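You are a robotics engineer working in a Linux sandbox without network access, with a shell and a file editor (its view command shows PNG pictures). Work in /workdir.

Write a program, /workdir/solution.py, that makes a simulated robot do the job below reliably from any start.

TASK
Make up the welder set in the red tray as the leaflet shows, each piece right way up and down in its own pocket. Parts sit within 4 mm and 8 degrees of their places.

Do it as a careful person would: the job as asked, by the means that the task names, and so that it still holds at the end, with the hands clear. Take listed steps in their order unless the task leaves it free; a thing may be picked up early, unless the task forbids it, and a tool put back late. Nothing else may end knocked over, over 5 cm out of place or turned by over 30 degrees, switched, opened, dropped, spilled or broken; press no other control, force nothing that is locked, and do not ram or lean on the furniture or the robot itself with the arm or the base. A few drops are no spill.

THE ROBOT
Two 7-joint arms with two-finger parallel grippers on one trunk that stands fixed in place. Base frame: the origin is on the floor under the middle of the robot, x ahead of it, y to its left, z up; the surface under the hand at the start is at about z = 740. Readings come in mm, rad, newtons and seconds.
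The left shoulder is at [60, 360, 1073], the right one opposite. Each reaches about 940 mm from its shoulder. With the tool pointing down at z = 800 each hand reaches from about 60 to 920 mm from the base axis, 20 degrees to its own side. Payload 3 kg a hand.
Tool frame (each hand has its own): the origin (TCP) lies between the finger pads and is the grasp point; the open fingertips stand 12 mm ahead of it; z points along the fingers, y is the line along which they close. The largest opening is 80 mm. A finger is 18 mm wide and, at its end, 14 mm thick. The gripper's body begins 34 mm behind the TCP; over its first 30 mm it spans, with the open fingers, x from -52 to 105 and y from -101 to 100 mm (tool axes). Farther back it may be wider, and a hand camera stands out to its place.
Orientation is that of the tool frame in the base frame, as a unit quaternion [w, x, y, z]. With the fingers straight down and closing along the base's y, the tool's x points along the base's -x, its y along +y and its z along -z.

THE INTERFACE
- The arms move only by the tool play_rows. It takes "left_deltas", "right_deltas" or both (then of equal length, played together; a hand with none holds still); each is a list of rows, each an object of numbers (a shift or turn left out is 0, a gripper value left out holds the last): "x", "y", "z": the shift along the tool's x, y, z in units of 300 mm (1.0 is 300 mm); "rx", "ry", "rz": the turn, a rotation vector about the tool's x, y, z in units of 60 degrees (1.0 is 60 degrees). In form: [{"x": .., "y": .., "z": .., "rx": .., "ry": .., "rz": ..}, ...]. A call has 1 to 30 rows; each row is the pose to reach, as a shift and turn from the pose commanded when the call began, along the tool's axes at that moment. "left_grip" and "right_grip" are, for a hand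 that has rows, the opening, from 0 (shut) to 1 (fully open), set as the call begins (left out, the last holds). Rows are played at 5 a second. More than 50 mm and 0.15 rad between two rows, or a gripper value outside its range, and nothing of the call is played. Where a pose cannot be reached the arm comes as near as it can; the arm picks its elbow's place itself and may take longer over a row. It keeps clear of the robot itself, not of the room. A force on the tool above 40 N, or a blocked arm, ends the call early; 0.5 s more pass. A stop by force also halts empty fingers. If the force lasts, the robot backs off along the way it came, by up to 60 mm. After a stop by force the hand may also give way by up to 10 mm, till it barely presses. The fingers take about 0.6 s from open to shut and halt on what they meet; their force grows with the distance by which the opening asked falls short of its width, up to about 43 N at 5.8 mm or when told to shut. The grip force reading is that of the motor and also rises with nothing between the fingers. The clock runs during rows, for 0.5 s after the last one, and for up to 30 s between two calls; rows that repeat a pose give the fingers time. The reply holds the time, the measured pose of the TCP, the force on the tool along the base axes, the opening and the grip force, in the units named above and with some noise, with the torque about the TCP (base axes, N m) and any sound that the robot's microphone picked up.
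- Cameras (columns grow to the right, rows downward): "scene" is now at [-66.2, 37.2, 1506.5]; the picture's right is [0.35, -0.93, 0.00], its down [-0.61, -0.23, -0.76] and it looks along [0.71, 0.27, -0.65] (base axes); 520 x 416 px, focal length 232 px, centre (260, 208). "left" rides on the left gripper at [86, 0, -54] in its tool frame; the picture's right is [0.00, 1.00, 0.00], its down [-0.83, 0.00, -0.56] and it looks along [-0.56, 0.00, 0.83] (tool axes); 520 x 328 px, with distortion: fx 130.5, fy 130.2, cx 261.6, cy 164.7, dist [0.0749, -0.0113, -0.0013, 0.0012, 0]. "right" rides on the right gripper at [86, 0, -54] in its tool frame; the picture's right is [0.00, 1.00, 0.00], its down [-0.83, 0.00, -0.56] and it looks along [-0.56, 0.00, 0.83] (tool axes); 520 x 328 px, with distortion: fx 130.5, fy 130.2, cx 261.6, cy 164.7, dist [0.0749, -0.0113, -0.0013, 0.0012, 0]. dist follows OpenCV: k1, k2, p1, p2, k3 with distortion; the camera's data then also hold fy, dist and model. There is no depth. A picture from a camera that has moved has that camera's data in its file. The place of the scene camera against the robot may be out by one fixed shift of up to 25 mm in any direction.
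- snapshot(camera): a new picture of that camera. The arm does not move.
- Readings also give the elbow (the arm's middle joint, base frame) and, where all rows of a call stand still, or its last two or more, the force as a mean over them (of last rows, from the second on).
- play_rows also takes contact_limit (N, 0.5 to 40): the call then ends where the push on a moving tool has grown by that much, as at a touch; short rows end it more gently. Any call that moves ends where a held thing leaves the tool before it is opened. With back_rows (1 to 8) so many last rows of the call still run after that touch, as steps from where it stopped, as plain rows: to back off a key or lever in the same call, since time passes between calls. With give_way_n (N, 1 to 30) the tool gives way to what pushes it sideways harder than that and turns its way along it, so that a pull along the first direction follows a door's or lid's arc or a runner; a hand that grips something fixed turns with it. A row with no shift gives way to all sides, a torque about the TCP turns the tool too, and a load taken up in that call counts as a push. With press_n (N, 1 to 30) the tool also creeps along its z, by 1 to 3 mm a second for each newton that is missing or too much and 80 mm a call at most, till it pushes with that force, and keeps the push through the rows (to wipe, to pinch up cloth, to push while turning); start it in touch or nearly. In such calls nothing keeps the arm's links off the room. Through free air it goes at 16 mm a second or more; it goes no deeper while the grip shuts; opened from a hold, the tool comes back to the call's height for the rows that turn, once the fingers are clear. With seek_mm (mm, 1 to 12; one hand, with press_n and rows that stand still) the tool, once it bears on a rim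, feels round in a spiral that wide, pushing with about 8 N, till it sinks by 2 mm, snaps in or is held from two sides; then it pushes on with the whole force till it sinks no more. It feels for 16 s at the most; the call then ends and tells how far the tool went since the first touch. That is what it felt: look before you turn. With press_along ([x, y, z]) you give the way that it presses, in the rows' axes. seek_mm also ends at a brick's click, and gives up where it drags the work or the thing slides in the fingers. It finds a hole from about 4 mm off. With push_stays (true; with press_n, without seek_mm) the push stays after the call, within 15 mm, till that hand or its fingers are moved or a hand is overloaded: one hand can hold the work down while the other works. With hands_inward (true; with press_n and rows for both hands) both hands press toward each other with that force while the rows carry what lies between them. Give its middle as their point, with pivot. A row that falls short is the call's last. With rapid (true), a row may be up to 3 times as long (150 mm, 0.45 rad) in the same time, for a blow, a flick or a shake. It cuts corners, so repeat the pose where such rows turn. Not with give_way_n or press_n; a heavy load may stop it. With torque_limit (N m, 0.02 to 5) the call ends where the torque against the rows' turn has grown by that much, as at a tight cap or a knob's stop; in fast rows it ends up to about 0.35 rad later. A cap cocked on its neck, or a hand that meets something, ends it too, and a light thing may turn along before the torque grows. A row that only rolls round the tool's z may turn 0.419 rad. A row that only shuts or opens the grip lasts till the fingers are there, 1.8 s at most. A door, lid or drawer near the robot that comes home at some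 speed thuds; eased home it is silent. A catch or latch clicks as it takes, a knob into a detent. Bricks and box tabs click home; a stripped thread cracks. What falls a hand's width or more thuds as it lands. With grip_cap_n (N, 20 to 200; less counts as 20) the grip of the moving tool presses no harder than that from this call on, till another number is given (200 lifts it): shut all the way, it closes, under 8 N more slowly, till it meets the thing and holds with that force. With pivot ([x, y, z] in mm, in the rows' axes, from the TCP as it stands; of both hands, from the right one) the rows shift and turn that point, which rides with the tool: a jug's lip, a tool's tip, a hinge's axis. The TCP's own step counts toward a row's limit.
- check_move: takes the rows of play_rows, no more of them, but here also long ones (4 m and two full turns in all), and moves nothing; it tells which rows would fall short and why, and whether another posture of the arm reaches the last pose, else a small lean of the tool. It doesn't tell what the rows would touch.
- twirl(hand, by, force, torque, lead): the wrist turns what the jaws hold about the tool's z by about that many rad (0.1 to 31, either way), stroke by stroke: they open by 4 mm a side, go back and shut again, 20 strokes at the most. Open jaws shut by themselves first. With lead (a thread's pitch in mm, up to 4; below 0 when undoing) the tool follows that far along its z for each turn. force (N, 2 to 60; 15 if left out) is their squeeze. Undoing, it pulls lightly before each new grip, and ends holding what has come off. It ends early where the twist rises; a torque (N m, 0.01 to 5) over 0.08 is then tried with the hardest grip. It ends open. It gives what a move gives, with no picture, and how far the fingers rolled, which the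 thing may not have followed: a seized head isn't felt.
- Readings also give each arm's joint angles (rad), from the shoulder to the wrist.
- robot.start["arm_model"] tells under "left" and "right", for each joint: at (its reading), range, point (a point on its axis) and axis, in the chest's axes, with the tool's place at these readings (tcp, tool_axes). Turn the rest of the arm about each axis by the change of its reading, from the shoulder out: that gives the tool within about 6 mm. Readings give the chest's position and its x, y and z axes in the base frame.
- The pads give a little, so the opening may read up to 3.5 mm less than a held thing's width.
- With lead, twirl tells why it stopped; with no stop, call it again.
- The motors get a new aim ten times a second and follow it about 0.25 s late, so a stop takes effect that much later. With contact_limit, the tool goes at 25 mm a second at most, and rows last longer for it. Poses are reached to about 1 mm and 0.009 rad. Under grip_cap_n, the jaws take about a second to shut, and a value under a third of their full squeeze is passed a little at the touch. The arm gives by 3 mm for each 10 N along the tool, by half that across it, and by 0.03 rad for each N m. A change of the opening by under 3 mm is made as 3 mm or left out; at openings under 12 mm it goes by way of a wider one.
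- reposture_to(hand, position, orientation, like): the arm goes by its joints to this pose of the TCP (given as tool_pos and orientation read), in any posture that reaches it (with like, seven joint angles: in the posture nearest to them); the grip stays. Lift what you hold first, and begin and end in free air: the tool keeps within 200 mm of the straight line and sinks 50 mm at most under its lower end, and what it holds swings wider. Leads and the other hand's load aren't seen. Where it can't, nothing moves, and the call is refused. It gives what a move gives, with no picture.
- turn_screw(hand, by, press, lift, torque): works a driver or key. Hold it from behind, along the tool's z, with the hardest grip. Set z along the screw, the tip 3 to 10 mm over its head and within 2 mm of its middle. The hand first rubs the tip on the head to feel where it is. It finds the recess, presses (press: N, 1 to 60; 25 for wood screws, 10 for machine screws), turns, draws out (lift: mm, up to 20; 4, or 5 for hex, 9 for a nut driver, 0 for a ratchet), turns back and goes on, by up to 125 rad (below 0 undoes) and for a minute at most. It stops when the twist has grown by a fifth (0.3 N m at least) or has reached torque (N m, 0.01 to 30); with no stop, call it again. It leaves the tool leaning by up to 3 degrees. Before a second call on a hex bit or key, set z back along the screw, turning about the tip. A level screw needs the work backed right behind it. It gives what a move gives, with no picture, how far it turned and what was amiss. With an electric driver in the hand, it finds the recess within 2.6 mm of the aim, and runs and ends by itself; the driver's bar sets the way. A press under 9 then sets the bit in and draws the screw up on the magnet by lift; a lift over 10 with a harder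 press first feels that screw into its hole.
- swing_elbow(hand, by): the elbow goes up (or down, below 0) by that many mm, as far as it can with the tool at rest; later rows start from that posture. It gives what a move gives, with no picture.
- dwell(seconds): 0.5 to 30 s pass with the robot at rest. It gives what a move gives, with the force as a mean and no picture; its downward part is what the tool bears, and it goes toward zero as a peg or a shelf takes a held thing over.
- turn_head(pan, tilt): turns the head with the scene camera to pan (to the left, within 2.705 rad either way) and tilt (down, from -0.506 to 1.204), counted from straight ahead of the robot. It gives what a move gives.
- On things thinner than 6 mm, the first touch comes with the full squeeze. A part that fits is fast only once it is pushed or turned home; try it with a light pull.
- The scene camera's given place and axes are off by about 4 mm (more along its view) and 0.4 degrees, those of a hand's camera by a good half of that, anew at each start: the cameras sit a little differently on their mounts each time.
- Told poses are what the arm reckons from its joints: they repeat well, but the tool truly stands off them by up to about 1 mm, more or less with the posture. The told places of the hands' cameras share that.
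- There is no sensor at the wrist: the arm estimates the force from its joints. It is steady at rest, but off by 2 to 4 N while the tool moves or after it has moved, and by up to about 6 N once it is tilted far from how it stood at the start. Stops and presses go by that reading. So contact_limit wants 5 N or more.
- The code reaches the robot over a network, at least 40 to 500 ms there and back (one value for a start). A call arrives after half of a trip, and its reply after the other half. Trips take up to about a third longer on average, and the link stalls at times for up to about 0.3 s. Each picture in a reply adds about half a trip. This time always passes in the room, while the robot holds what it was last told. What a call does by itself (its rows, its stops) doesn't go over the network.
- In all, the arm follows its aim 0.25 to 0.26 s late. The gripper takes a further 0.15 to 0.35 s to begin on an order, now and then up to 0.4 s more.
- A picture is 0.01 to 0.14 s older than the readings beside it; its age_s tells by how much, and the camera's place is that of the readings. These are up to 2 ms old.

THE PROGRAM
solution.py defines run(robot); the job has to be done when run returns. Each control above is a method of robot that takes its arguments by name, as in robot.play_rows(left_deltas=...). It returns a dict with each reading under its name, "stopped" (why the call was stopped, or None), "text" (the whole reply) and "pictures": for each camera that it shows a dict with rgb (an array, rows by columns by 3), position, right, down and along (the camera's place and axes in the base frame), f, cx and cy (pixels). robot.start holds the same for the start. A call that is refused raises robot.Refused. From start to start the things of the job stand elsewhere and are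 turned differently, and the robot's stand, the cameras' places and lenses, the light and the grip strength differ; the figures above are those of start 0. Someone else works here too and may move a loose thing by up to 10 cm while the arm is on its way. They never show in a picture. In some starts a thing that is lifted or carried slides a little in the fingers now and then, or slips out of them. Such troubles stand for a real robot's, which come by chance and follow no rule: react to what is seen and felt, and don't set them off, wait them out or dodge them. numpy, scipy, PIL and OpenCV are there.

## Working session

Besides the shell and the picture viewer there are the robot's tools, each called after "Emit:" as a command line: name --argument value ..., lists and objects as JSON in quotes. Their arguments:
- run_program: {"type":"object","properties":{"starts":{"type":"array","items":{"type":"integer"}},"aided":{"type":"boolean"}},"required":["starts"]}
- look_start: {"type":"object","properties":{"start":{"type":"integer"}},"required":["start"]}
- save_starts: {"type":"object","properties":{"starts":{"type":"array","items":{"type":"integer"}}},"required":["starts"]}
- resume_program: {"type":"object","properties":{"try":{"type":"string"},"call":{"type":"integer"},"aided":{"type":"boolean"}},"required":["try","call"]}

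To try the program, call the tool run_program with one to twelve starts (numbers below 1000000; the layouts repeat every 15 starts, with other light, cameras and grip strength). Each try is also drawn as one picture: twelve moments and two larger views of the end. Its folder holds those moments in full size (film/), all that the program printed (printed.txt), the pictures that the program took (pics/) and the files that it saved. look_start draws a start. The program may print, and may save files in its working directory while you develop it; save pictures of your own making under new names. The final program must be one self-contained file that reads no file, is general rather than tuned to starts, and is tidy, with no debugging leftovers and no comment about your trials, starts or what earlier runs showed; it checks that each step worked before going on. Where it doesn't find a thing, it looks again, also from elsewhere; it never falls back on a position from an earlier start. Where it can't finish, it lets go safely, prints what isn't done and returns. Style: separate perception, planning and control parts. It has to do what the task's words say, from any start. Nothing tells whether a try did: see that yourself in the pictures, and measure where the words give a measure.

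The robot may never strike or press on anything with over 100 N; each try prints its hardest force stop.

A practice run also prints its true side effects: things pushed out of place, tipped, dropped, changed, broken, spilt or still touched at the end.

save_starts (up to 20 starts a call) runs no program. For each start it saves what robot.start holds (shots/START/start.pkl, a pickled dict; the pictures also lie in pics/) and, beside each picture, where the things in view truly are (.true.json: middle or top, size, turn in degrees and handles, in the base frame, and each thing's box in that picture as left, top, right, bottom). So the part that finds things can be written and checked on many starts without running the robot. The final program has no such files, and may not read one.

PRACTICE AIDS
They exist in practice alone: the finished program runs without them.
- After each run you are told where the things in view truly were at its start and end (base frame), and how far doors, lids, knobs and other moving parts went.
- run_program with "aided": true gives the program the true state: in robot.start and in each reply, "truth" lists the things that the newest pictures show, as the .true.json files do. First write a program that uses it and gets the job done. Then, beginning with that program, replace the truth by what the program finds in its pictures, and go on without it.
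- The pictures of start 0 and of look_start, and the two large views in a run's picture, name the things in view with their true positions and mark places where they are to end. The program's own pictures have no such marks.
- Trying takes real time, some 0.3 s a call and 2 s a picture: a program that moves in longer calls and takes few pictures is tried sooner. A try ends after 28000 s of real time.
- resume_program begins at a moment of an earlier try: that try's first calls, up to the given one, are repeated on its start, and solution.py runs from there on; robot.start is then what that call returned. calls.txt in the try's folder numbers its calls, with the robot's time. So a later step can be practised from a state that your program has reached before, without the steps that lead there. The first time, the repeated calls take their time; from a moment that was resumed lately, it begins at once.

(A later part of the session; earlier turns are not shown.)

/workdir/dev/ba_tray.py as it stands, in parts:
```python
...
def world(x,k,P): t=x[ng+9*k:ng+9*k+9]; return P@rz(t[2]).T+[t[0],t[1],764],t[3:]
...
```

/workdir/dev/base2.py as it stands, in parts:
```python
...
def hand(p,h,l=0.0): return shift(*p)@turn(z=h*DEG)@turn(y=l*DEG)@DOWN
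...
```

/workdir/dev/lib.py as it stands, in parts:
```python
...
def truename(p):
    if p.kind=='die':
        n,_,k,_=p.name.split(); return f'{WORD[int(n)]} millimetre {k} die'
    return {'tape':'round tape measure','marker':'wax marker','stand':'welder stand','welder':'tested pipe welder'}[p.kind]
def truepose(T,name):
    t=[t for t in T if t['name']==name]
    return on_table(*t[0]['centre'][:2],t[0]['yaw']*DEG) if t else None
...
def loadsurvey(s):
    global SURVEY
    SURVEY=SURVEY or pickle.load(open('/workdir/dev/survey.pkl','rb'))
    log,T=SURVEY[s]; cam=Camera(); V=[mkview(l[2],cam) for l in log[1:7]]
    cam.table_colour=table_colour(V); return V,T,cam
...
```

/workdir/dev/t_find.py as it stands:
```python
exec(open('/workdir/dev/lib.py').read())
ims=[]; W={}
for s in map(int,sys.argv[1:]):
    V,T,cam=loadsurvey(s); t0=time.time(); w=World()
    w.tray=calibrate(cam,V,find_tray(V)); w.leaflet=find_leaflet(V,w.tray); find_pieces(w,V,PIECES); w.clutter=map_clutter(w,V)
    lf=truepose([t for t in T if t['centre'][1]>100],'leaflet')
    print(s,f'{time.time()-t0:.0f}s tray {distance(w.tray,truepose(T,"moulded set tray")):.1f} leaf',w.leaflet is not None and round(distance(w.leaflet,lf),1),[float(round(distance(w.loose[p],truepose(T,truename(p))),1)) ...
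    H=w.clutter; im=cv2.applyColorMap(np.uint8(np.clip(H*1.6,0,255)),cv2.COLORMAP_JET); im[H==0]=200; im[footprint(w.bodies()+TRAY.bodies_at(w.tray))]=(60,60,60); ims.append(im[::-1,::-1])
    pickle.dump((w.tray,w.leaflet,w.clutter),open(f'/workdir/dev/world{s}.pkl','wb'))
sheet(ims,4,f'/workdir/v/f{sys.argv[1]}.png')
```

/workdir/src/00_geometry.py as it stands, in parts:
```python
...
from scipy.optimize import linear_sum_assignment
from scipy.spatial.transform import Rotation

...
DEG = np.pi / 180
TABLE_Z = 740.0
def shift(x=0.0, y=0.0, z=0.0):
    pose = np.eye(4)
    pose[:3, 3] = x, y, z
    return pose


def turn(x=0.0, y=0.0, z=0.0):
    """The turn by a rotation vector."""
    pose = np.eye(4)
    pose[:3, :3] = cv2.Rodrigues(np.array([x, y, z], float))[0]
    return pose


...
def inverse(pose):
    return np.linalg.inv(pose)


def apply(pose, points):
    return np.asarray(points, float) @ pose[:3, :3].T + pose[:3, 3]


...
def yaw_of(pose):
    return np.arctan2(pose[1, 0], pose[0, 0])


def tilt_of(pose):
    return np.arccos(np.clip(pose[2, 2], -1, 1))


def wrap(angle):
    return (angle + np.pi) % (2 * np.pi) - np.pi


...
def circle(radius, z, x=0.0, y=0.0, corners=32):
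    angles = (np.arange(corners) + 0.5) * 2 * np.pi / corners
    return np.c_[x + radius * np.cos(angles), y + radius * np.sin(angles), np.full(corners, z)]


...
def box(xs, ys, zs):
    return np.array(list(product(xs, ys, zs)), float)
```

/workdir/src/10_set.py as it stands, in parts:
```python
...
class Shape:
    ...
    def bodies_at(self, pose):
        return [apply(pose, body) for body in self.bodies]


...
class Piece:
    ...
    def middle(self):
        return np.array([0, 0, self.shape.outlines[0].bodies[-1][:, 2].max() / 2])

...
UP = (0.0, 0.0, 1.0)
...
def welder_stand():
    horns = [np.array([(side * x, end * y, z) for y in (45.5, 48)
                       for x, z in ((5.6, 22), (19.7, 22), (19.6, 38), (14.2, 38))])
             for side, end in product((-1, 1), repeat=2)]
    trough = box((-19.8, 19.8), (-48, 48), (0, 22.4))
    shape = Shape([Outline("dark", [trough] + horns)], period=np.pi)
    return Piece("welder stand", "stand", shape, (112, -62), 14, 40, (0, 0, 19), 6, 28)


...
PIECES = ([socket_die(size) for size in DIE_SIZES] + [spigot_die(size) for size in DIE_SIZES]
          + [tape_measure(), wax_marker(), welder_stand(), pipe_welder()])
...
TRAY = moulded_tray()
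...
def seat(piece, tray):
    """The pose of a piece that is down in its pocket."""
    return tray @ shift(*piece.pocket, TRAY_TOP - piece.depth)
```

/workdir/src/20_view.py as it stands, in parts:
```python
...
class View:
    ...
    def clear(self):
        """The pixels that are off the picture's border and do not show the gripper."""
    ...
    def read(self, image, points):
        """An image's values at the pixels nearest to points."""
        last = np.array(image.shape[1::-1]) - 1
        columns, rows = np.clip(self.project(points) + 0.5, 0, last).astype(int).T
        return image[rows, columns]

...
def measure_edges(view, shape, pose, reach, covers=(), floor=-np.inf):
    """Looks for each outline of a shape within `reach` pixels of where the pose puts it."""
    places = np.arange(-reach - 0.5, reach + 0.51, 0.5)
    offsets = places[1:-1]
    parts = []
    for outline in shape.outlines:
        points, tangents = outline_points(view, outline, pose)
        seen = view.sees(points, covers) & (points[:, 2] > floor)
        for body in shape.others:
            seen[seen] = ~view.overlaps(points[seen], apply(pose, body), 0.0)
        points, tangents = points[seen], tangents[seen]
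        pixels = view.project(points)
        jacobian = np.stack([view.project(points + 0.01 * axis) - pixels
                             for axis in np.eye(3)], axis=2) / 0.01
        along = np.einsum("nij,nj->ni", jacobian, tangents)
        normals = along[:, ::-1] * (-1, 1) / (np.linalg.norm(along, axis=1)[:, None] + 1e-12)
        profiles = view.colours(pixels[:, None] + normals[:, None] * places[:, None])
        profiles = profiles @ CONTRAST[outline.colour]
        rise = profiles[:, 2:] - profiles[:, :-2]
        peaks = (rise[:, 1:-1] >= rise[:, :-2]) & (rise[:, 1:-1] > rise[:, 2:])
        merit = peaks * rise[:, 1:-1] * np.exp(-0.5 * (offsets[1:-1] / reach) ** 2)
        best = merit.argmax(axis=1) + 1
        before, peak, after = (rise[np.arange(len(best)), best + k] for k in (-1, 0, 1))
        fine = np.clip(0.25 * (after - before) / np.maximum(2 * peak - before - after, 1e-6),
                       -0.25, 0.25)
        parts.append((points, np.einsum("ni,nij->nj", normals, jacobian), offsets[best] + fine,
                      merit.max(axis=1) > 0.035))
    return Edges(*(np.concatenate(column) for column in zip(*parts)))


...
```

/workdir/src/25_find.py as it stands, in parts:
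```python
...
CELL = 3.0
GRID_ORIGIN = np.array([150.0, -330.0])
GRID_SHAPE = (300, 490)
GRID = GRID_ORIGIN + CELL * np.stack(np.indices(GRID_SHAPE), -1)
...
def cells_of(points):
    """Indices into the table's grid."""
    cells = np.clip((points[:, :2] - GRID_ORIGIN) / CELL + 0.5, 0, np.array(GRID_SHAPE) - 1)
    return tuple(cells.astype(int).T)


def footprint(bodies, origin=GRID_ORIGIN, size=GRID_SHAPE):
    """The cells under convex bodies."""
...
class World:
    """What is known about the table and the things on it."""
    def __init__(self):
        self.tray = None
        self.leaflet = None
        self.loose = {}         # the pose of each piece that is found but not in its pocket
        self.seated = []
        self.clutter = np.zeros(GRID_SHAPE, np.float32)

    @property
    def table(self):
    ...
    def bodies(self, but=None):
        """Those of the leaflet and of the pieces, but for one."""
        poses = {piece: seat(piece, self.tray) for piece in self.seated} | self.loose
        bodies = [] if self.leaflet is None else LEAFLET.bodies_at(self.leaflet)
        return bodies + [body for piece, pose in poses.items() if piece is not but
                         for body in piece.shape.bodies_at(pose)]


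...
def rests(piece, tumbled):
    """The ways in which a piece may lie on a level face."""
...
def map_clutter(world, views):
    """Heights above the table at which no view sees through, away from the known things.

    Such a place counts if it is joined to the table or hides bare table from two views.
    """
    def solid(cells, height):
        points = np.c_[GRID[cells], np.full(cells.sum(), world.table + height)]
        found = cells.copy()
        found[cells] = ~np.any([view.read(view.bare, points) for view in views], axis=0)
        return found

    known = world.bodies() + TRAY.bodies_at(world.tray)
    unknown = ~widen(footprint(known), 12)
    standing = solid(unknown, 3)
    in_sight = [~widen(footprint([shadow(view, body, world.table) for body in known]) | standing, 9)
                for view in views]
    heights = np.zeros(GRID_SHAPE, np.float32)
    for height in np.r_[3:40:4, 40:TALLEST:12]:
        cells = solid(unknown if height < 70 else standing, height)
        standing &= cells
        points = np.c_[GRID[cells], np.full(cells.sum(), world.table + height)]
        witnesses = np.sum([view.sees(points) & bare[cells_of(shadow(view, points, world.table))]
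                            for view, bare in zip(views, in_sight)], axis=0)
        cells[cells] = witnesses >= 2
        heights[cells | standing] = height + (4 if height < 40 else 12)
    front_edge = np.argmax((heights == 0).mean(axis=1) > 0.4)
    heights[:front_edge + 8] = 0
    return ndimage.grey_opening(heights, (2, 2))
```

View /workdir/v/m1.png

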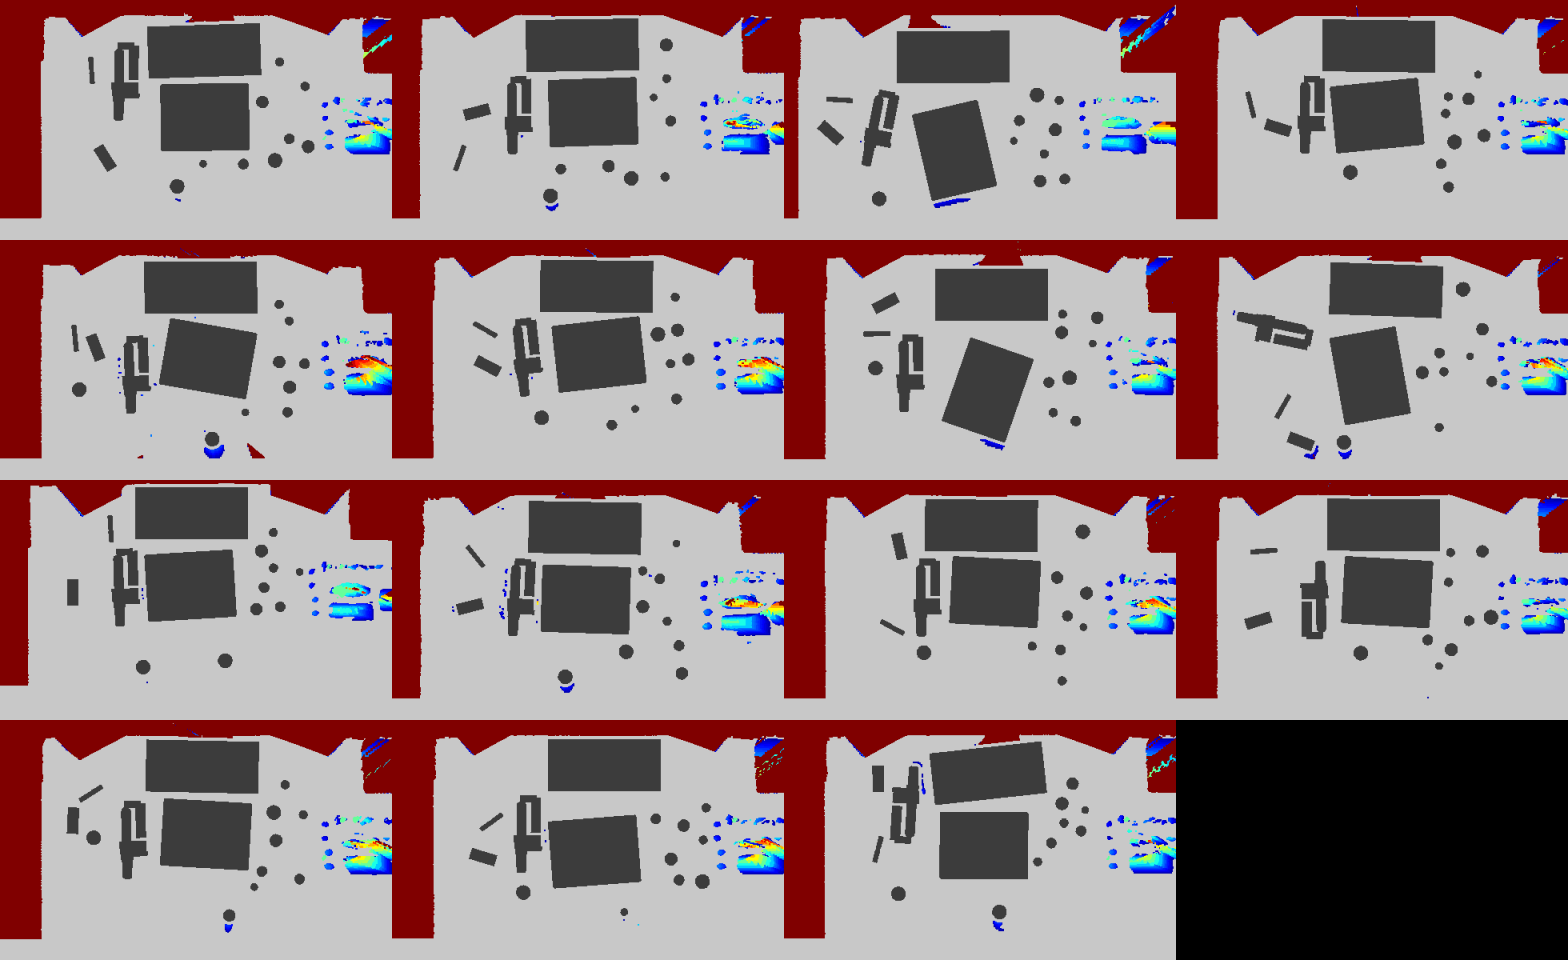

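```bash
cd /workdir; python3 - <<'EOF'
s=open('src/00_geometry.py').read()
s=s.replace("from scipy.spatial.transform import Rotation","from scipy.spatial import ConvexHull\nfrom scipy.spatial.transform import Rotation")
s=s.rstrip('\n')+'''


def pierce(body, origins, directions):
    """How far along each ray it enters a convex body; infinite where it passes by."""
    planes = np.unique(ConvexHull(body).equations.round(6), axis=0)
    rates = directions @ planes[:, :3].T
    rates = np.where(abs(rates) < 1e-9, 1e-9, rates)
    crossings = -(origins @ planes[:, :3].T + planes[:, 3]) / rates
    entry = np.where(rates < 0, crossings, -np.inf).max(axis=1)
    return np.where(entry <= np.where(rates > 0, crossings, np.inf).min(axis=1), entry, np.inf)


'''
open('src/00_geometry.py','w').write(s)
s=open('src/25_find.py').read()
s=s.replace('''        self.clutter = np.zeros(GRID_SHAPE, np.float32)

''','''        self.clutter = np.zeros(GRID_SHAPE, np.float32)     # heights of all else
        self.front_edge = GRID_ORIGIN[0]

''')
s=s.replace('''    front_edge = np.argmax((heights == 0).mean(axis=1) > 0.4)
    heights[:front_edge + 8] = 0
    return ndimage.grey_opening(heights, (2, 2))
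''','''    edge = np.argmax((heights == 0).mean(axis=1) > 0.4)
    heights[:edge + 8] = 0
    world.clutter, world.front_edge = ndimage.grey_opening(heights, (2, 2)), GRID[edge, 0, 0]
''').replace('"""Heights above the table at which no view','"""Enters the heights at which no view')
open('src/25_find.py','w').write(s.rstrip('\n')+'\n\n\n')
s=open('dev/t_find.py').read()
s=s.replace("w.clutter=map_clutter(w,V)","map_clutter(w,V)").replace("(w.tray,w.leaflet,w.clutter)","(w.tray,w.leaflet,w.clutter,w.front_edge)")
open('dev/t_find.py','w').write(s)
EOF
cat > src/30_plan.py <<'EOF'
# ======================================================================================
# Planning, 1: what the arm reaches and what the hand clears
# ======================================================================================

SHOULDER = np.array([60.0, 360.0, 1073.0])
HUB = np.array([500.0, 360.0])          # the middle of easy reach
FINGERS_DOWN = np.diag([-1.0, 1.0, -1.0])
EASY_HEADING = -50 * DEG                # middle of the wrist's range, from straight outward
FULL_OPENING = 80.0
FINGERTIP = 12.0
RELEASE_GAP = 4.5


def easy_heading(positions):
    outward = positions[..., :2] - SHOULDER[:2]
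    return np.arctan2(outward[..., 1], outward[..., 0]) + EASY_HEADING


def stances_of(poses):
    """Tool poses as x, y, z, heading, roll and lean; a lean above 0 raises the camera."""
    turns = Rotation.from_matrix(poses[..., :3, :3] @ FINGERS_DOWN)
    quaternions = turns.as_quat()
    easy = easy_heading(poses[..., :3, 3])
    headings = easy + wrap(2 * np.arctan2(quaternions[..., 2], quaternions[..., 3]) - easy)
    tilts = (Rotation.from_rotvec(-headings[..., None] * UP) * turns).as_rotvec()
    return np.concatenate([poses[..., :3, 3], headings[..., None], tilts[..., :2]], axis=-1)


def poses_of(stances):
    stances = np.asarray(stances, float)
    tilts = Rotation.from_rotvec(stances[..., [4, 5, 5]] * (1, 1, 0))
    turns = Rotation.from_rotvec(stances[..., 3:4] * UP) * tilts
    return posed(turns.as_matrix() @ FINGERS_DOWN, stances[..., :3])


def posed(axes, positions):
    poses = np.tile(np.eye(4), positions.shape[:-1] + (1, 1))
    poses[..., :3, :3], poses[..., :3, 3] = axes, positions
    return poses


OUT_OF_BOUNDS = 1000.0


def ramp(values, easy, limit):
    """A cost that rises from 0 to 4 between two values, and is out of bounds beyond."""
    share = (values - easy) / (limit - easy)
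    return np.where(share > 1, OUT_OF_BOUNDS * share, 4 * np.maximum(share, 0) ** 2)


def strain(poses):
    """The cost of tool poses to the arm: its stretch, its fold and the twist of its wrist."""
    stances, axes = stances_of(poses), poses[:, :3, 2]
    flange = poses[:, :3, 3] - 207 * axes - SHOULDER
    outward = flange - axes * np.sum(flange * axes, axis=1, keepdims=True)
    wrist = flange - 88 * outward / np.linalg.norm(outward, axis=1, keepdims=True)
    span = np.linalg.norm(wrist, axis=1)
    return (ramp(span, 680, 712) + ramp(span, 270, 228)
            + ramp(abs(stances[:, 3] - easy_heading(stances)), 100 * DEG, 146 * DEG)
            + ramp(wrist[:, 2] + SHOULDER[2] - TABLE_Z, 130, 85))


def awkwardness(poses):
    """The cost of holding the hand at a slant, more so with the camera underneath."""
    rolls, leans = stances_of(poses)[:, 4:].T
    return np.hypot(rolls, leans) / (7 * DEG) + np.maximum(-leans, 0) / (12 * DEG)


def shell(xs, ys, zs, spacing):
    """Points on the faces of a box."""
    axes = [np.linspace(*ends, int(np.ceil(abs(ends[1] - ends[0]) / spacing)) + 1)
            for ends in (xs, ys, zs)]
    points = box(*axes)
    return points[np.any((points == points.min(axis=0)) | (points == points.max(axis=0)), axis=1)]


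@lru_cache(maxsize=64)
def hand_points(opening):
    """Points all over the fingers, and a little outside the rest of the hand."""
    finger = np.vstack([shell((-9.5, 9.5), (0, thickness), (z, z), 9.6) for z, thickness in
                        ((FINGERTIP, 14), (4, 14), (-4, 14), (-12, 20), (-21, 26))])
    finger += (0, opening / 2, 0)
    wrist = [circle(54, z, corners=18) for z in (-130, -165, -200, -235)]
    return np.vstack([finger, finger * (1, -1, 1), *wrist,
                      shell((-25, 25), (-105, 105), (-31, -31), 13),
                      shell((-36, 36), (-112, 106), (-70, -112), 21),
                      shell((-57, -30), (-21, 21), (-40, -85), 16),
                      shell((40, 112), (-17, 17), (-45, -90), 18),
                      shell((-76, -40), (40, 76), (-110, -170), 20)]).astype(np.float32)


@lru_cache(maxsize=None)
def load_points(piece):
    """Points of a piece that may touch something when it is carried or set down."""
    half = int(piece.radius / CELL) + 2
    cells = np.argwhere(footprint(piece.shape.bodies, -half * CELL, (2 * half + 1,) * 2))
    sole = (cells[np.all(cells % 3 == 0, axis=1)] - half) * CELL
    return np.vstack([np.pad(sole, ((0, 0), (0, 1))), piece.corners[::3] if len(piece.corners) > 90
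                      else piece.corners])


class Obstacles:
    """The heights that the hand has to stay above, with a narrow, a fair and a wide berth."""

    PITCH = CELL / 2
    BERTHS = (2.5, 5.5, 9.5)
    COSTS = np.array([6.0, 2.0, 0.0])[:, None]
    HEADROOM = 1.5

    def __init__(self, world, but=None):
        heights = np.float32(np.kron(world.clutter, np.ones((2, 2))) + world.table)
        self.origin = GRID_ORIGIN - self.PITCH / 2
        self.last = np.array(heights.shape) - 1
        for body in world.bodies(but) + TRAY.bodies_at(world.tray):
            (i, j), (k, m) = self.cells(body).min(axis=0), self.cells(body).max(axis=0) + 1
            spots = self.origin + self.PITCH * np.mgrid[i:k, j:m].reshape(2, -1).T
            drops = pierce(body, np.c_[spots, np.full(len(spots), 2000.0)], -np.array([UP]))
            heights[i:k, j:m] = np.maximum(heights[i:k, j:m], 2000 - drops.reshape(k - i, m - j))
        self.fields = np.array([cv2.dilate(heights, self.disc(berth)) for berth in self.BERTHS])

    def disc(self, radius):
        half = int(radius / self.PITCH)
        return np.uint8(np.hypot(*np.mgrid[-half:half + 1, -half:half + 1]) * self.PITCH <= radius)

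    def cells(self, points):
        return np.clip((points[..., :2] - self.origin) / self.PITCH + 0.5, 0, self.last).astype(int)

    def lifts(self, poses, points):
        """For each berth, how far each pose has to rise for the points that ride on it to clear."""
        placed = np.float32(points) @ np.float32(poses[:, :3, :3]).transpose(0, 2, 1)
        placed += np.float32(poses[:, None, :3, 3])
        i, j = np.moveaxis(self.cells(placed), -1, 0)
        return np.max(self.fields[:, i, j] - placed[..., 2], axis=-1) + self.HEADROOM


def drawn_in(stance, by):
    """The stance moved toward the middle of easy reach."""
    inward = HUB - stance[:2]
    return np.r_[stance[:2] + inward * min(1, by / (np.linalg.norm(inward) + 1e-6)), stance[2:]]


def plan_route(obstacles, start, goal, points, clearance):
    """Stances from one tool pose to another: straight up, across, and straight down."""
    ends = stances_of(np.array([start, goal]))
    routes = []
    for detour in (0, 50, 110, 180, 260):
        corners = np.array([ends[0], drawn_in(ends[0], detour), drawn_in(ends[1], detour), ends[1]])
        path = np.vstack([np.linspace(a, b, int(max(abs(b - a) / (8, 8, 40, 0.05, 0.05, 0.05))) + 2)
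                          for a, b in zip(corners, corners[1:])])
        levels = np.max(path[:, 2] + obstacles.lifts(poses_of(path), points), axis=1) + clearance
        for level, cost in zip(levels, obstacles.COSTS[:, 0]):
            raised, route = path.copy(), corners.copy()
            raised[:, 2], route[:, 2] = np.maximum(path[:, 2], level), np.maximum(corners[:, 2], level)
            cost += 1.5 * cost + level / 12 + detour / 40 + strain(poses_of(raised)).max() / 20
            routes.append((cost, [*route, ends[1]]))
    return min(routes, key=lambda route: route[0])[1]


def plan_outlook(obstacles, spot, twist, height):
    """A tool pose for a picture of a spot, with the wrist turned so far from its middle."""
    stances = np.array([drawn_in(np.r_[spot[:2], TABLE_Z + height, 0, 0, 0], by)
                        for by in range(0, 400, 20)])
    stances[:, 3] = easy_heading(stances) + twist
    poses = poses_of(stances)
    blocked = obstacles.lifts(poses, hand_points(FULL_OPENING))[-1] > -25
    return poses[np.argmin(blocked * OUT_OF_BOUNDS + strain(poses) + np.arange(len(poses)))]


# ======================================================================================
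# Planning, 2: how to take a piece, and how to put it down
# ======================================================================================

@dataclass
class Grasp:
    tool: np.ndarray
    opening: float
    held: np.ndarray        # the piece's pose in the tool's frame once the fingers have shut
    cost: float


@dataclass
class Placing:
    goal: np.ndarray        # the piece's pose once it is down
    drop: float             # how far above that it is let go, for the fingers' sake
    cost: float
    in_pocket: bool


def stands_flat(pose):
    return tilt_of(pose) < 1e-4


def grasp_choices(piece, rough):
    """Rows of swerve, spin, pitch, roll and offset.

    A rough grasp is not square to the piece: it gains reach, but only serves to move it.
    """
    is_round = not piece.shape.period
    swerves = (0, 15, -15, 30, -30, 45, -45) if rough and not is_round else (0,)
    spins = range(0, 360, 15) if is_round else (90, 270)
    rolls = (0, 8, -8, 16, -16) if rough else (0,)
    offsets = np.unique(piece.leeway * np.linspace(-1, 1, 5))
    choices = product(swerves, spins, range(-180, 180, 5), rolls, offsets)
    return np.array(list(choices)) * (DEG, DEG, DEG, DEG, 1)


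def plan_grasps(piece, pose, obstacles, others, rough):
    """All ways to take a piece, cheapest first; `others` are the obstacles without it."""
    choices = grasp_choices(piece, rough)
    swerves = Rotation.from_rotvec(choices[:, :1] * UP).as_matrix()
    axes = swerves @ pose[:3, :3] @ Rotation.from_euler("ZYX", choices[:, 1:4]).as_matrix()
    axes = axes @ FINGERS_DOWN
    grip = piece.grip if pose[2, 2] > -0.5 else piece.middle
    pivots = apply(pose, grip + choices[:, 4:] * (0, 1, 0))
    tools = posed(axes, pivots + (piece.bite - FINGERTIP) * axes[:, :, 2])
    turned = posed(swerves, pivots - np.einsum("nij,nj->ni", swerves, pivots)) @ pose
    costs = (strain(tools) + awkwardness(tools)
             + abs(choices) @ (1 / (8 * DEG), 0, 0, 1 / (3 * DEG), 1 / 10))
    costs[axes[:, 2, 2] > -np.cos(56 * DEG)] = OUT_OF_BOUNDS
    bites = -piece.bite * axes[:, 2, 2] + abs(axes[:, 2, :2]) @ (5.5, -piece.width / 2)
    grasps = []
    for swerve, (gap, gap_cost) in product(np.unique(choices[:, 0]), ((11, 0), (6.5, 1))):
        opening = round(piece.width / np.cos(swerve) + 19 * np.tan(abs(swerve)) + 2 * gap)
        chosen = np.flatnonzero((choices[:, 0] == swerve) & (costs < OUT_OF_BOUNDS))
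        if opening > FULL_OPENING + 1 or not len(chosen):
            continue
        opening = min(opening, FULL_OPENING)
        lifts = obstacles.lifts(tools[chosen], hand_points(opening)).clip(-4 if rough else 0)
        totals = costs[chosen] + gap_cost + obstacles.COSTS + ramp(bites[chosen] - lifts, 7, 2)
        if swerve:
            totals += OUT_OF_BOUNDS * (others.lifts(turned[chosen], load_points(piece)) > 4)
        for column, (index, berth) in enumerate(zip(chosen, totals.argmin(axis=0))):
            if totals[berth, column] < OUT_OF_BOUNDS:
                tool = shift(z=lifts[berth, column]) @ tools[index]
                grasps.append(Grasp(tool, opening, inverse(tool) @ turned[index],
                                    totals[berth, column]))
    return sorted(grasps, key=lambda grasp: grasp.cost)


@dataclass
class Goals:
    """Poses in which a piece may be put down, and what each costs."""
    poses: np.ndarray
    costs: np.ndarray
    most_drop: float
    in_pocket: bool = False


def pocket_goals(world, piece):
    yaws = np.arange(0, 2 * np.pi - 1e-6, piece.shape.period or 15 * DEG)
    poses = np.array([seat(piece, world.tray) @ turn(z=yaw) for yaw in yaws])
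    return Goals(poses, np.zeros(len(poses)), piece.depth - 3, True)


def table_goals(world, piece, others, near, rest, tilts=(0,)):
    """Free places on the table within easy reach; a piece let go at a small tilt rights itself."""
    room = CELL * cv2.distanceTransform(np.uint8(others.fields[0, ::2, ::2] < world.table + 2),
                                        cv2.DIST_L2, 5)
    spots = GRID[::10, ::10].reshape(-1, 2)
    reach = np.linalg.norm(spots - SHOULDER[:2], axis=1)
    spots = spots[(reach > 380) & (reach < 700) & (spots[:, 0] > world.front_edge + 80 + piece.radius)]
    costs = (np.linalg.norm(spots - near[:2], axis=1) / 80
             + np.maximum(min(piece.radius, 60) + 55 - room[cells_of(spots)], 0) / 8)
    yaws = np.array([turn(z=yaw) for yaw in np.arange(0, 360, 15) * DEG])
    poses = posed(np.eye(3), np.c_[spots, np.full(len(spots), world.table)])[:, None] @ yaws
    poses, costs = poses.reshape(-1, 4, 4), np.repeat(costs, len(yaws))
    order = np.argsort(costs, kind="stable")[:2400]
    order = order[others.lifts(poses[order] @ rest, load_points(piece))[-1] < 4][:96]
    tipped = [turn(y=tilt) @ rest for tilt in tilts]
    tipped = [shift(z=-apply(way, piece.corners)[:, 2].min()) @ way for way in tipped]
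    return Goals(np.concatenate([poses[order] @ way for way in tipped]),
                 np.concatenate([costs[order] + abs(tilt) / (5 * DEG) for tilt in tilts]), 4.0)


def plan_placing(piece, held, goals, others, heading):
    """The cheapest way to put a held piece down at one of the goals, or None."""
    if not len(goals.poses):
        return None
    tools = goals.poses @ inverse(held)
    drops = others.lifts(tools, hand_points(round(piece.width + 2 * RELEASE_GAP))).clip(0)
    costs = (goals.costs + strain(tools) + awkwardness(tools) / 2 + others.COSTS
             + abs(stances_of(tools)[:, 3] - heading) / (150 * DEG)
             + ramp(drops, -2, goals.most_drop))
    berth, index = np.unravel_index(costs.argmin(), costs.shape)
    if costs[berth, index] >= OUT_OF_BOUNDS:
        return None
    return Placing(goals.poses[index], drops[berth, index], costs[berth, index], goals.in_pocket)


def cheapest_move(piece, grasps, goals, others):
    """The best pair of a grasp and a placing, with its cost."""
    best = (np.inf, None, None)
    for grasp in grasps[:400]:
        if grasp.cost >= best[0]:
            break
        placing = plan_placing(piece, grasp.held, goals, others, stances_of(grasp.tool)[3])
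        if placing and grasp.cost + placing.cost < best[0]:
            best = (grasp.cost + placing.cost, grasp, placing)
    return best


def plan_move(world, piece, obstacles, others):
    """A grasp and a placing: into the pocket if that goes well, else to a handier place."""
    pose = world.loose[piece]
    direct = (np.inf, None, None)
    if stands_flat(pose):
        grasps = plan_grasps(piece, pose, obstacles, others, rough=False)
        direct = cheapest_move(piece, grasps, pocket_goals(world, piece), others)
        if direct[0] < 16:
            return direct[1:]
    grasps = plan_grasps(piece, pose, obstacles, others, rough=True)
    tilts = np.array([0, 12, -12, 24, -24] if pose[2, 2] < 0.7 else [0]) * DEG
    for rest in rests(piece, pose[2, 2] < -0.3)[:2]:
        goals = table_goals(world, piece, others, pose[:3, 3], rest, tilts)
        cost, grasp, placing = cheapest_move(piece, grasps, goals, others)
        if cost + 5 < direct[0]:
            return grasp, placing
    return direct[1:]


EOF
cat > dev/t_plan.py <<'EOF'
exec(open('/workdir/dev/lib.py').read())
for s in map(int,sys.argv[1:]):
    V,T,cam=loadsurvey(s); w=World(); w.tray,w.leaflet,w.clutter=pickle.load(open(f'/workdir/dev/world{s}.pkl','rb'))[:3]; w.front_edge=215
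    for p in PIECES: w.loose[p]=shift(z=w.table-740)@truepose(T,truename(p))
    print('start',s); t00=time.time()
    for p in PIECES:
        for k in range(3):
            t0=time.time(); ob,ot=Obstacles(w),Obstacles(w,p); g,pl=plan_move(w,p,ob,ot)
            r=np.linalg.norm(w.loose[p][:2,3]-SHOULDER[:2])
            if g is None: print('  NO PLAN',p.name,round(r)); break
            a=stances_of(g.tool); tool=shift(z=pl.drop)@pl.goal@inverse(g.held); b=stances_of(tool)
            pts=np.vstack([hand_points(round(p.width)),apply(g.held,load_points(p))])
            R=plan_route(ot,g.tool,shift(z=p.depth+8)@tool,pts,14)
            det=np.linalg.norm(R[1][:2]-R[0][:2]); sw=wrap(yaw_of(g.tool@g.held)-yaw_of(w.loose[p]))/DEG
            if g.cost+pl.cost>7 or not pl.in_pocket or det>0 or '-v' in os.environ.get('V',''):
                print(f'  {p.name:17s} r{r:4.0f} {"direct" if pl.in_pocket else "RELOC "} cost {g.cost:4.1f}+{pl.cost:4.1f} h,roll,lean',(a[3:]/DEG).round(),f'sw {sw:.0f} open {g.opening} tip {g.tool[2,3]-12-w.table:.0f} ->',b[:2].round(),(b[3:]/DEG).round(),f'drop {pl.drop:.1f} carry {R[0][2]-g.tool[2,3]:.0f} detour {det:.0f} {time.time()-t0:.1f}s',flush=True)
            if pl.in_pocket: break
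            w.loose[p]=pl.goal
        del w.loose[p]; w.seated.append(p)
    print('  time',round(time.time()-t00))
EOF
sed -i '1s/^import glob,/import os,glob,/' dev/lib.py
export OMP_NUM_THREADS=1; V=-v python3 dev/t_plan.py 0
```

```text
start 0
  20 mm socket die  r 759 direct cost  0.0+ 0.2 h,roll,lean [-10.   0.   0.] sw 0 open 54 tip 15 -> [580. 503.] [-14.   0.   0.] drop 0.0 carry 49 detour 0 0.3s
  25 mm socket die  r 559 direct cost  0.0+ 0.2 h,roll,lean [-123.   -0.   -0.] sw 0 open 59 tip 15 -> [581. 449.] [-119.   -0.    0.] drop 0.0 carry 40 detour 0 0.3s
  32 mm socket die  r 640 direct cost  0.0+ 0.1 h,roll,lean [-88.   0.   0.] sw 0 open 66 tip 15 -> [582. 387.] [-89.  -0.   0.] drop 0.0 carry 40 detour 0 0.2s
  40 mm socket die  r 462 direct cost  0.0+ 0.1 h,roll,lean [-88.   0.   0.] sw 0 open 74 tip 15 -> [583. 317.] [-89.  -0.   0.] drop 0.0 carry 40 detour 0 0.3s
  20 mm spigot die  r 375 direct cost  0.0+ 0.2 h,roll,lean [-70.   0.   0.] sw 0 open 42 tip 14 -> [520. 503.] [-74.   0.   0.] drop 0.0 carry 40 detour 0 0.2s
  25 mm spigot die  r 803 direct cost  3.0+ 1.8 h,roll,lean [-155.    0.   20.] sw 0 open 47 tip 17 -> [520. 448.] [-134.   -0.   20.] drop 0.0 carry 106 detour 0 0.2s
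  32 mm spigot die  r 396 direct cost  0.0+ 0.2 h,roll,lean [-45.   0.   0.] sw 0 open 54 tip 14 -> [522. 387.] [-44.   0.   0.] drop 0.0 carry 40 detour 0 0.3s
  40 mm spigot die  r 579 direct cost  0.0+ 0.2 h,roll,lean [-18.   0.   0.] sw 0 open 62 tip 14 -> [523. 317.] [-14.   0.   0.] drop 0.0 carry 39 detour 0 0.2s
  tape measure      r 312 direct cost  1.3+ 0.3 h,roll,lean [-17.   0.   0.] sw 0 open 74 tip 11 -> [635. 478.] [-14.   0.   0.] drop 0.5 carry 62 detour 0 0.3s
  wax marker        r 846 direct cost 10.3+ 4.2 h,roll,lean [  4.  -0. -15.] sw 0 open 38 tip 8 -> [517. 219.] [  1.   0. -15.] drop 3.5 carry 72 detour 0 0.2s
  welder stand      r 552 direct cost  0.2+ 5.9 h,roll,lean [32.  0.  0.] sw 0 open 62 tip 13 -> [549. 257.] [1. 0. 0.] drop 10.5 carry 67 detour 0 0.2s
  pipe welder       r 750 direct cost  6.4+ 0.9 h,roll,lean [89.  0.  0.] sw 0 open 80 tip 27 -> [658. 404.] [1. 0. 0.] drop 2.5 carry 203 detour 50 0.2s
  time 3
```

```bash
cd /workdir; sed -i 's/14, 40, (0, 0, 19), 6, 28)/14, 40, (0, 0, 22), 7, 28)/' src/10_set.py; export OMP_NUM_THREADS=1; python3 dev/t_plan.py 1 2 3 4 5 6 7 8 9 10 11 12 13 14 | cut -c1-175
```

```text
start 1
  32 mm spigot die  r 597 direct cost  0.0+ 0.2 h,roll,lean [-131.   -0.   -0.] sw 0 open 54 tip 14 -> [540. 399.] [-133.    0.    0.] drop 0.0 carry 40 detour 50 0.2s
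  40 mm spigot die  r 856 direct cost  7.5+ 4.0 h,roll,lean [-159.    0.   45.] sw 0 open 62 tip 13 -> [540. 328.] [-148.    0.   45.] drop 1.9 carry 64 detour 0 0.2s
  pipe welder       r 632 direct cost  6.3+ 1.0 h,roll,lean [91.  0.  0.] sw 0 open 80 tip 27 -> [676. 419.] [ 2. -0. -0.] drop 2.5 carry 58 detour 0 0.2s
  time 3
start 2
  wax marker        r 837 RELOC  cost  6.2+ 5.8 h,roll,lean [-93.   0.  25.] sw 0 open 38 tip 4 -> [390. 942.] [-90.   0.  25.] drop 0.0 carry 54 detour 0 1.4s
  pipe welder       r 656 direct cost  6.0+ 1.4 h,roll,lean [79.  0.  0.] sw 0 open 80 tip 27 -> [528. 458.] [-77.   0.   0.] drop 2.5 carry 65 detour 0 0.2s
  time 5
start 3
  pipe welder       r 622 direct cost  6.4+ 0.9 h,roll,lean [90.  0.  0.] sw 0 open 80 tip 27 -> [660. 422.] [ 6. -0.  0.] drop 2.5 carry 58 detour 0 0.2s
  time 3
start 4
  20 mm socket die  r 792 direct cost  1.9+ 1.0 h,roll,lean [-150.   -0.   10.] sw 0 open 54 tip 15 -> [600. 494.] [-130.   -0.   10.] drop 0.0 carry 103 detour 50 0.2s
  32 mm spigot die  r 638 direct cost  0.0+ 0.2 h,roll,lean [-4.  0.  0.] sw 0 open 54 tip 14 -> [521. 391.] [-10.  -0.   0.] drop 0.0 carry 40 detour 50 0.3s
  wax marker        r 795 direct cost  4.4+ 3.0 h,roll,lean [6. 0. 0.] sw 0 open 38 tip 6 -> [487. 227.] [-10.  -0.   0.] drop 4.0 carry 68 detour 0 0.2s
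  pipe welder       r 552 direct cost  8.6+ 1.1 h,roll,lean [92.  0.  5.] sw 0 open 80 tip 32 -> [658. 382.] [-10.  -0.   5.] drop 0.0 carry 68 detour 0 0.2s
  time 3
start 5
  pipe welder       r 612 direct cost  6.8+ 1.0 h,roll,lean [97.  0.  0.] sw 0 open 80 tip 27 -> [664. 400.] [6. 0. 0.] drop 2.5 carry 57 detour 0 0.2s
  time 3
start 6
  welder stand      r 850 RELOC  cost 16.4+ 6.2 h,roll,lean [-94.   7.  30.] sw -30 open 79 tip 11 -> [539. 838.] [-92.   7.  30.] drop 0.0 carry 16 detour 0 0.6s
  pipe welder       r 575 direct cost  6.1+ 1.7 h,roll,lean [91.  0.  0.] sw 0 open 80 tip 27 -> [501. 317.] [-109.    0.    0.] drop 2.5 carry 68 detour 0 0.2s
  time 4
start 7
  NO PLAN 40 mm socket die 858
  pipe welder       r 771 direct cost  8.5+ 0.8 h,roll,lean [-11.   0.   0.] sw 0 open 80 tip 27 -> [580. 368.] [-80.  -0.   0.] drop 2.5 carry 68 detour 0 0.2s
  time 3
start 8
  32 mm spigot die  r 623 direct cost  0.0+ 0.2 h,roll,lean [25.  0.  0.] sw 0 open 54 tip 14 -> [564. 437.] [18. -0.  0.] drop 0.0 carry 40 detour 50 0.3s
  40 mm spigot die  r 752 direct cost  0.0+ 0.2 h,roll,lean [27.  0.  0.] sw 0 open 62 tip 14 -> [568. 367.] [33. -0.  0.] drop 0.0 carry 40 detour 50 0.2s
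  wax marker        r 884 RELOC  cost 16.5+ 8.8 h,roll,lean [-12.  -0. -30.] sw -15 open 44 tip 7 -> [447. 819.] [-15.  -0. -30.] drop 0.0 carry 43 detour 0 0.5s
  pipe welder       r 663 direct cost  6.4+ 1.0 h,roll,lean [92.  0.  0.] sw 0 open 80 tip 27 -> [699. 460.] [ 3. -0.  0.] drop 2.5 carry 58 detour 0 0.2s
  time 4
start 9
  20 mm spigot die  r 802 direct cost  2.2+ 1.2 h,roll,lean [-169.    0.   10.] sw 0 open 42 tip 14 -> [517. 548.] [-122.   -0.   10.] drop 0.0 carry 64 detour 50 0.3s
  40 mm spigot die  r 538 direct cost  0.0+ 0.3 h,roll,lean [-139.   -0.   -0.] sw 0 open 62 tip 14 -> [512. 363.] [-152.    0.   -0.] drop 0.0 carry 40 detour 50 0.2s
  wax marker        r 843 RELOC  cost  5.4+ 6.4 h,roll,lean [-141.    0.   25.] sw 0 open 38 tip 4 -> [449. 807.] [-105.    0.   25.] drop 0.0 carry 54 detour 0 1.7s
  pipe welder       r 621 direct cost  6.1+ 1.0 h,roll,lean [87.  0.  0.] sw 0 open 80 tip 27 -> [650. 444.] [-2. -0.  0.] drop 2.5 carry 128 detour 0 0.2s
  time 5
start 10
  40 mm socket die  r 864 direct cost  6.7+ 3.5 h,roll,lean [-187.    0.   35.] sw 0 open 74 tip 14 -> [597. 295.] [-138.    0.   35.] drop 2.5 carry 40 detour 0 0.2s
  welder stand      r 816 RELOC  cost  6.4+ 3.7 h,roll,lean [-2. -0. -5.] sw -15 open 69 tip 11 -> [572. 780.] [-0. -0. -5.] drop 0.0 carry 16 detour 0 1.0s
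  pipe welder       r 596 direct cost  6.5+ 1.0 h,roll,lean [91.  0.  0.] sw 0 open 80 tip 27 -> [679. 377.] [-3. -0.  0.] drop 2.5 carry 58 detour 0 0.2s
  time 4
start 11
  wax marker        r 849 RELOC  cost 10.0+ 8.0 h,roll,lean [-116.   -0.   35.] sw -30 open 51 tip 6 -> [389. 746.] [-105.   -0.   35.] drop 0.0 carry 53 detour 0 1.7s
  time 5
start 12
  20 mm socket die  r 800 direct cost  2.1+ 1.4 h,roll,lean [-169.    0.   15.] sw 0 open 54 tip 16 -> [600. 500.] [-138.   -0.   15.] drop 0.0 carry 51 detour 50 0.2s
  wax marker        r 838 RELOC  cost 13.9+ 5.9 h,roll,lean [-102.    0.   30.] sw -45 open 64 tip 5 -> [509. 806.] [-105.    0.   30.] drop 0.0 carry 35 detour 50 0.7s
  welder stand      r 794 direct cost  4.8+ 5.6 h,roll,lean [-3. -0. -5.] sw 0 open 62 tip 15 -> [551. 257.] [-3.  0. -5.] drop 9.3 carry 72 detour 0 0.2s
  pipe welder       r 607 direct cost  6.3+ 1.0 h,roll,lean [91.  0.  0.] sw 0 open 80 tip 27 -> [670. 396.] [-3.  0.  0.] drop 2.5 carry 58 detour 0 0.2s
  time 3
start 13
  pipe welder       r 622 direct cost  6.4+ 0.9 h,roll,lean [90.  0.  0.] sw 0 open 80 tip 27 -> [601. 416.] [ 4. -0.  0.] drop 2.5 carry 52 detour 0 0.2s
  time 3
start 14
  welder stand      r 876 RELOC  cost 13.7+ 6.6 h,roll,lean [-164.    0.   30.] sw 15 open 69 tip 17 -> [536. 824.] [-105.    0.   30.] drop 0.0 carry 28 detour 0 0.6s
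  pipe welder       r 745 direct cost  7.2+ 1.0 h,roll,lean [-93.  -0.  -0.] sw 0 open 80 tip 27 -> [627. 422.] [-0. -0.  0.] drop 2.5 carry 139 detour 0 0.2s
  time 3
```

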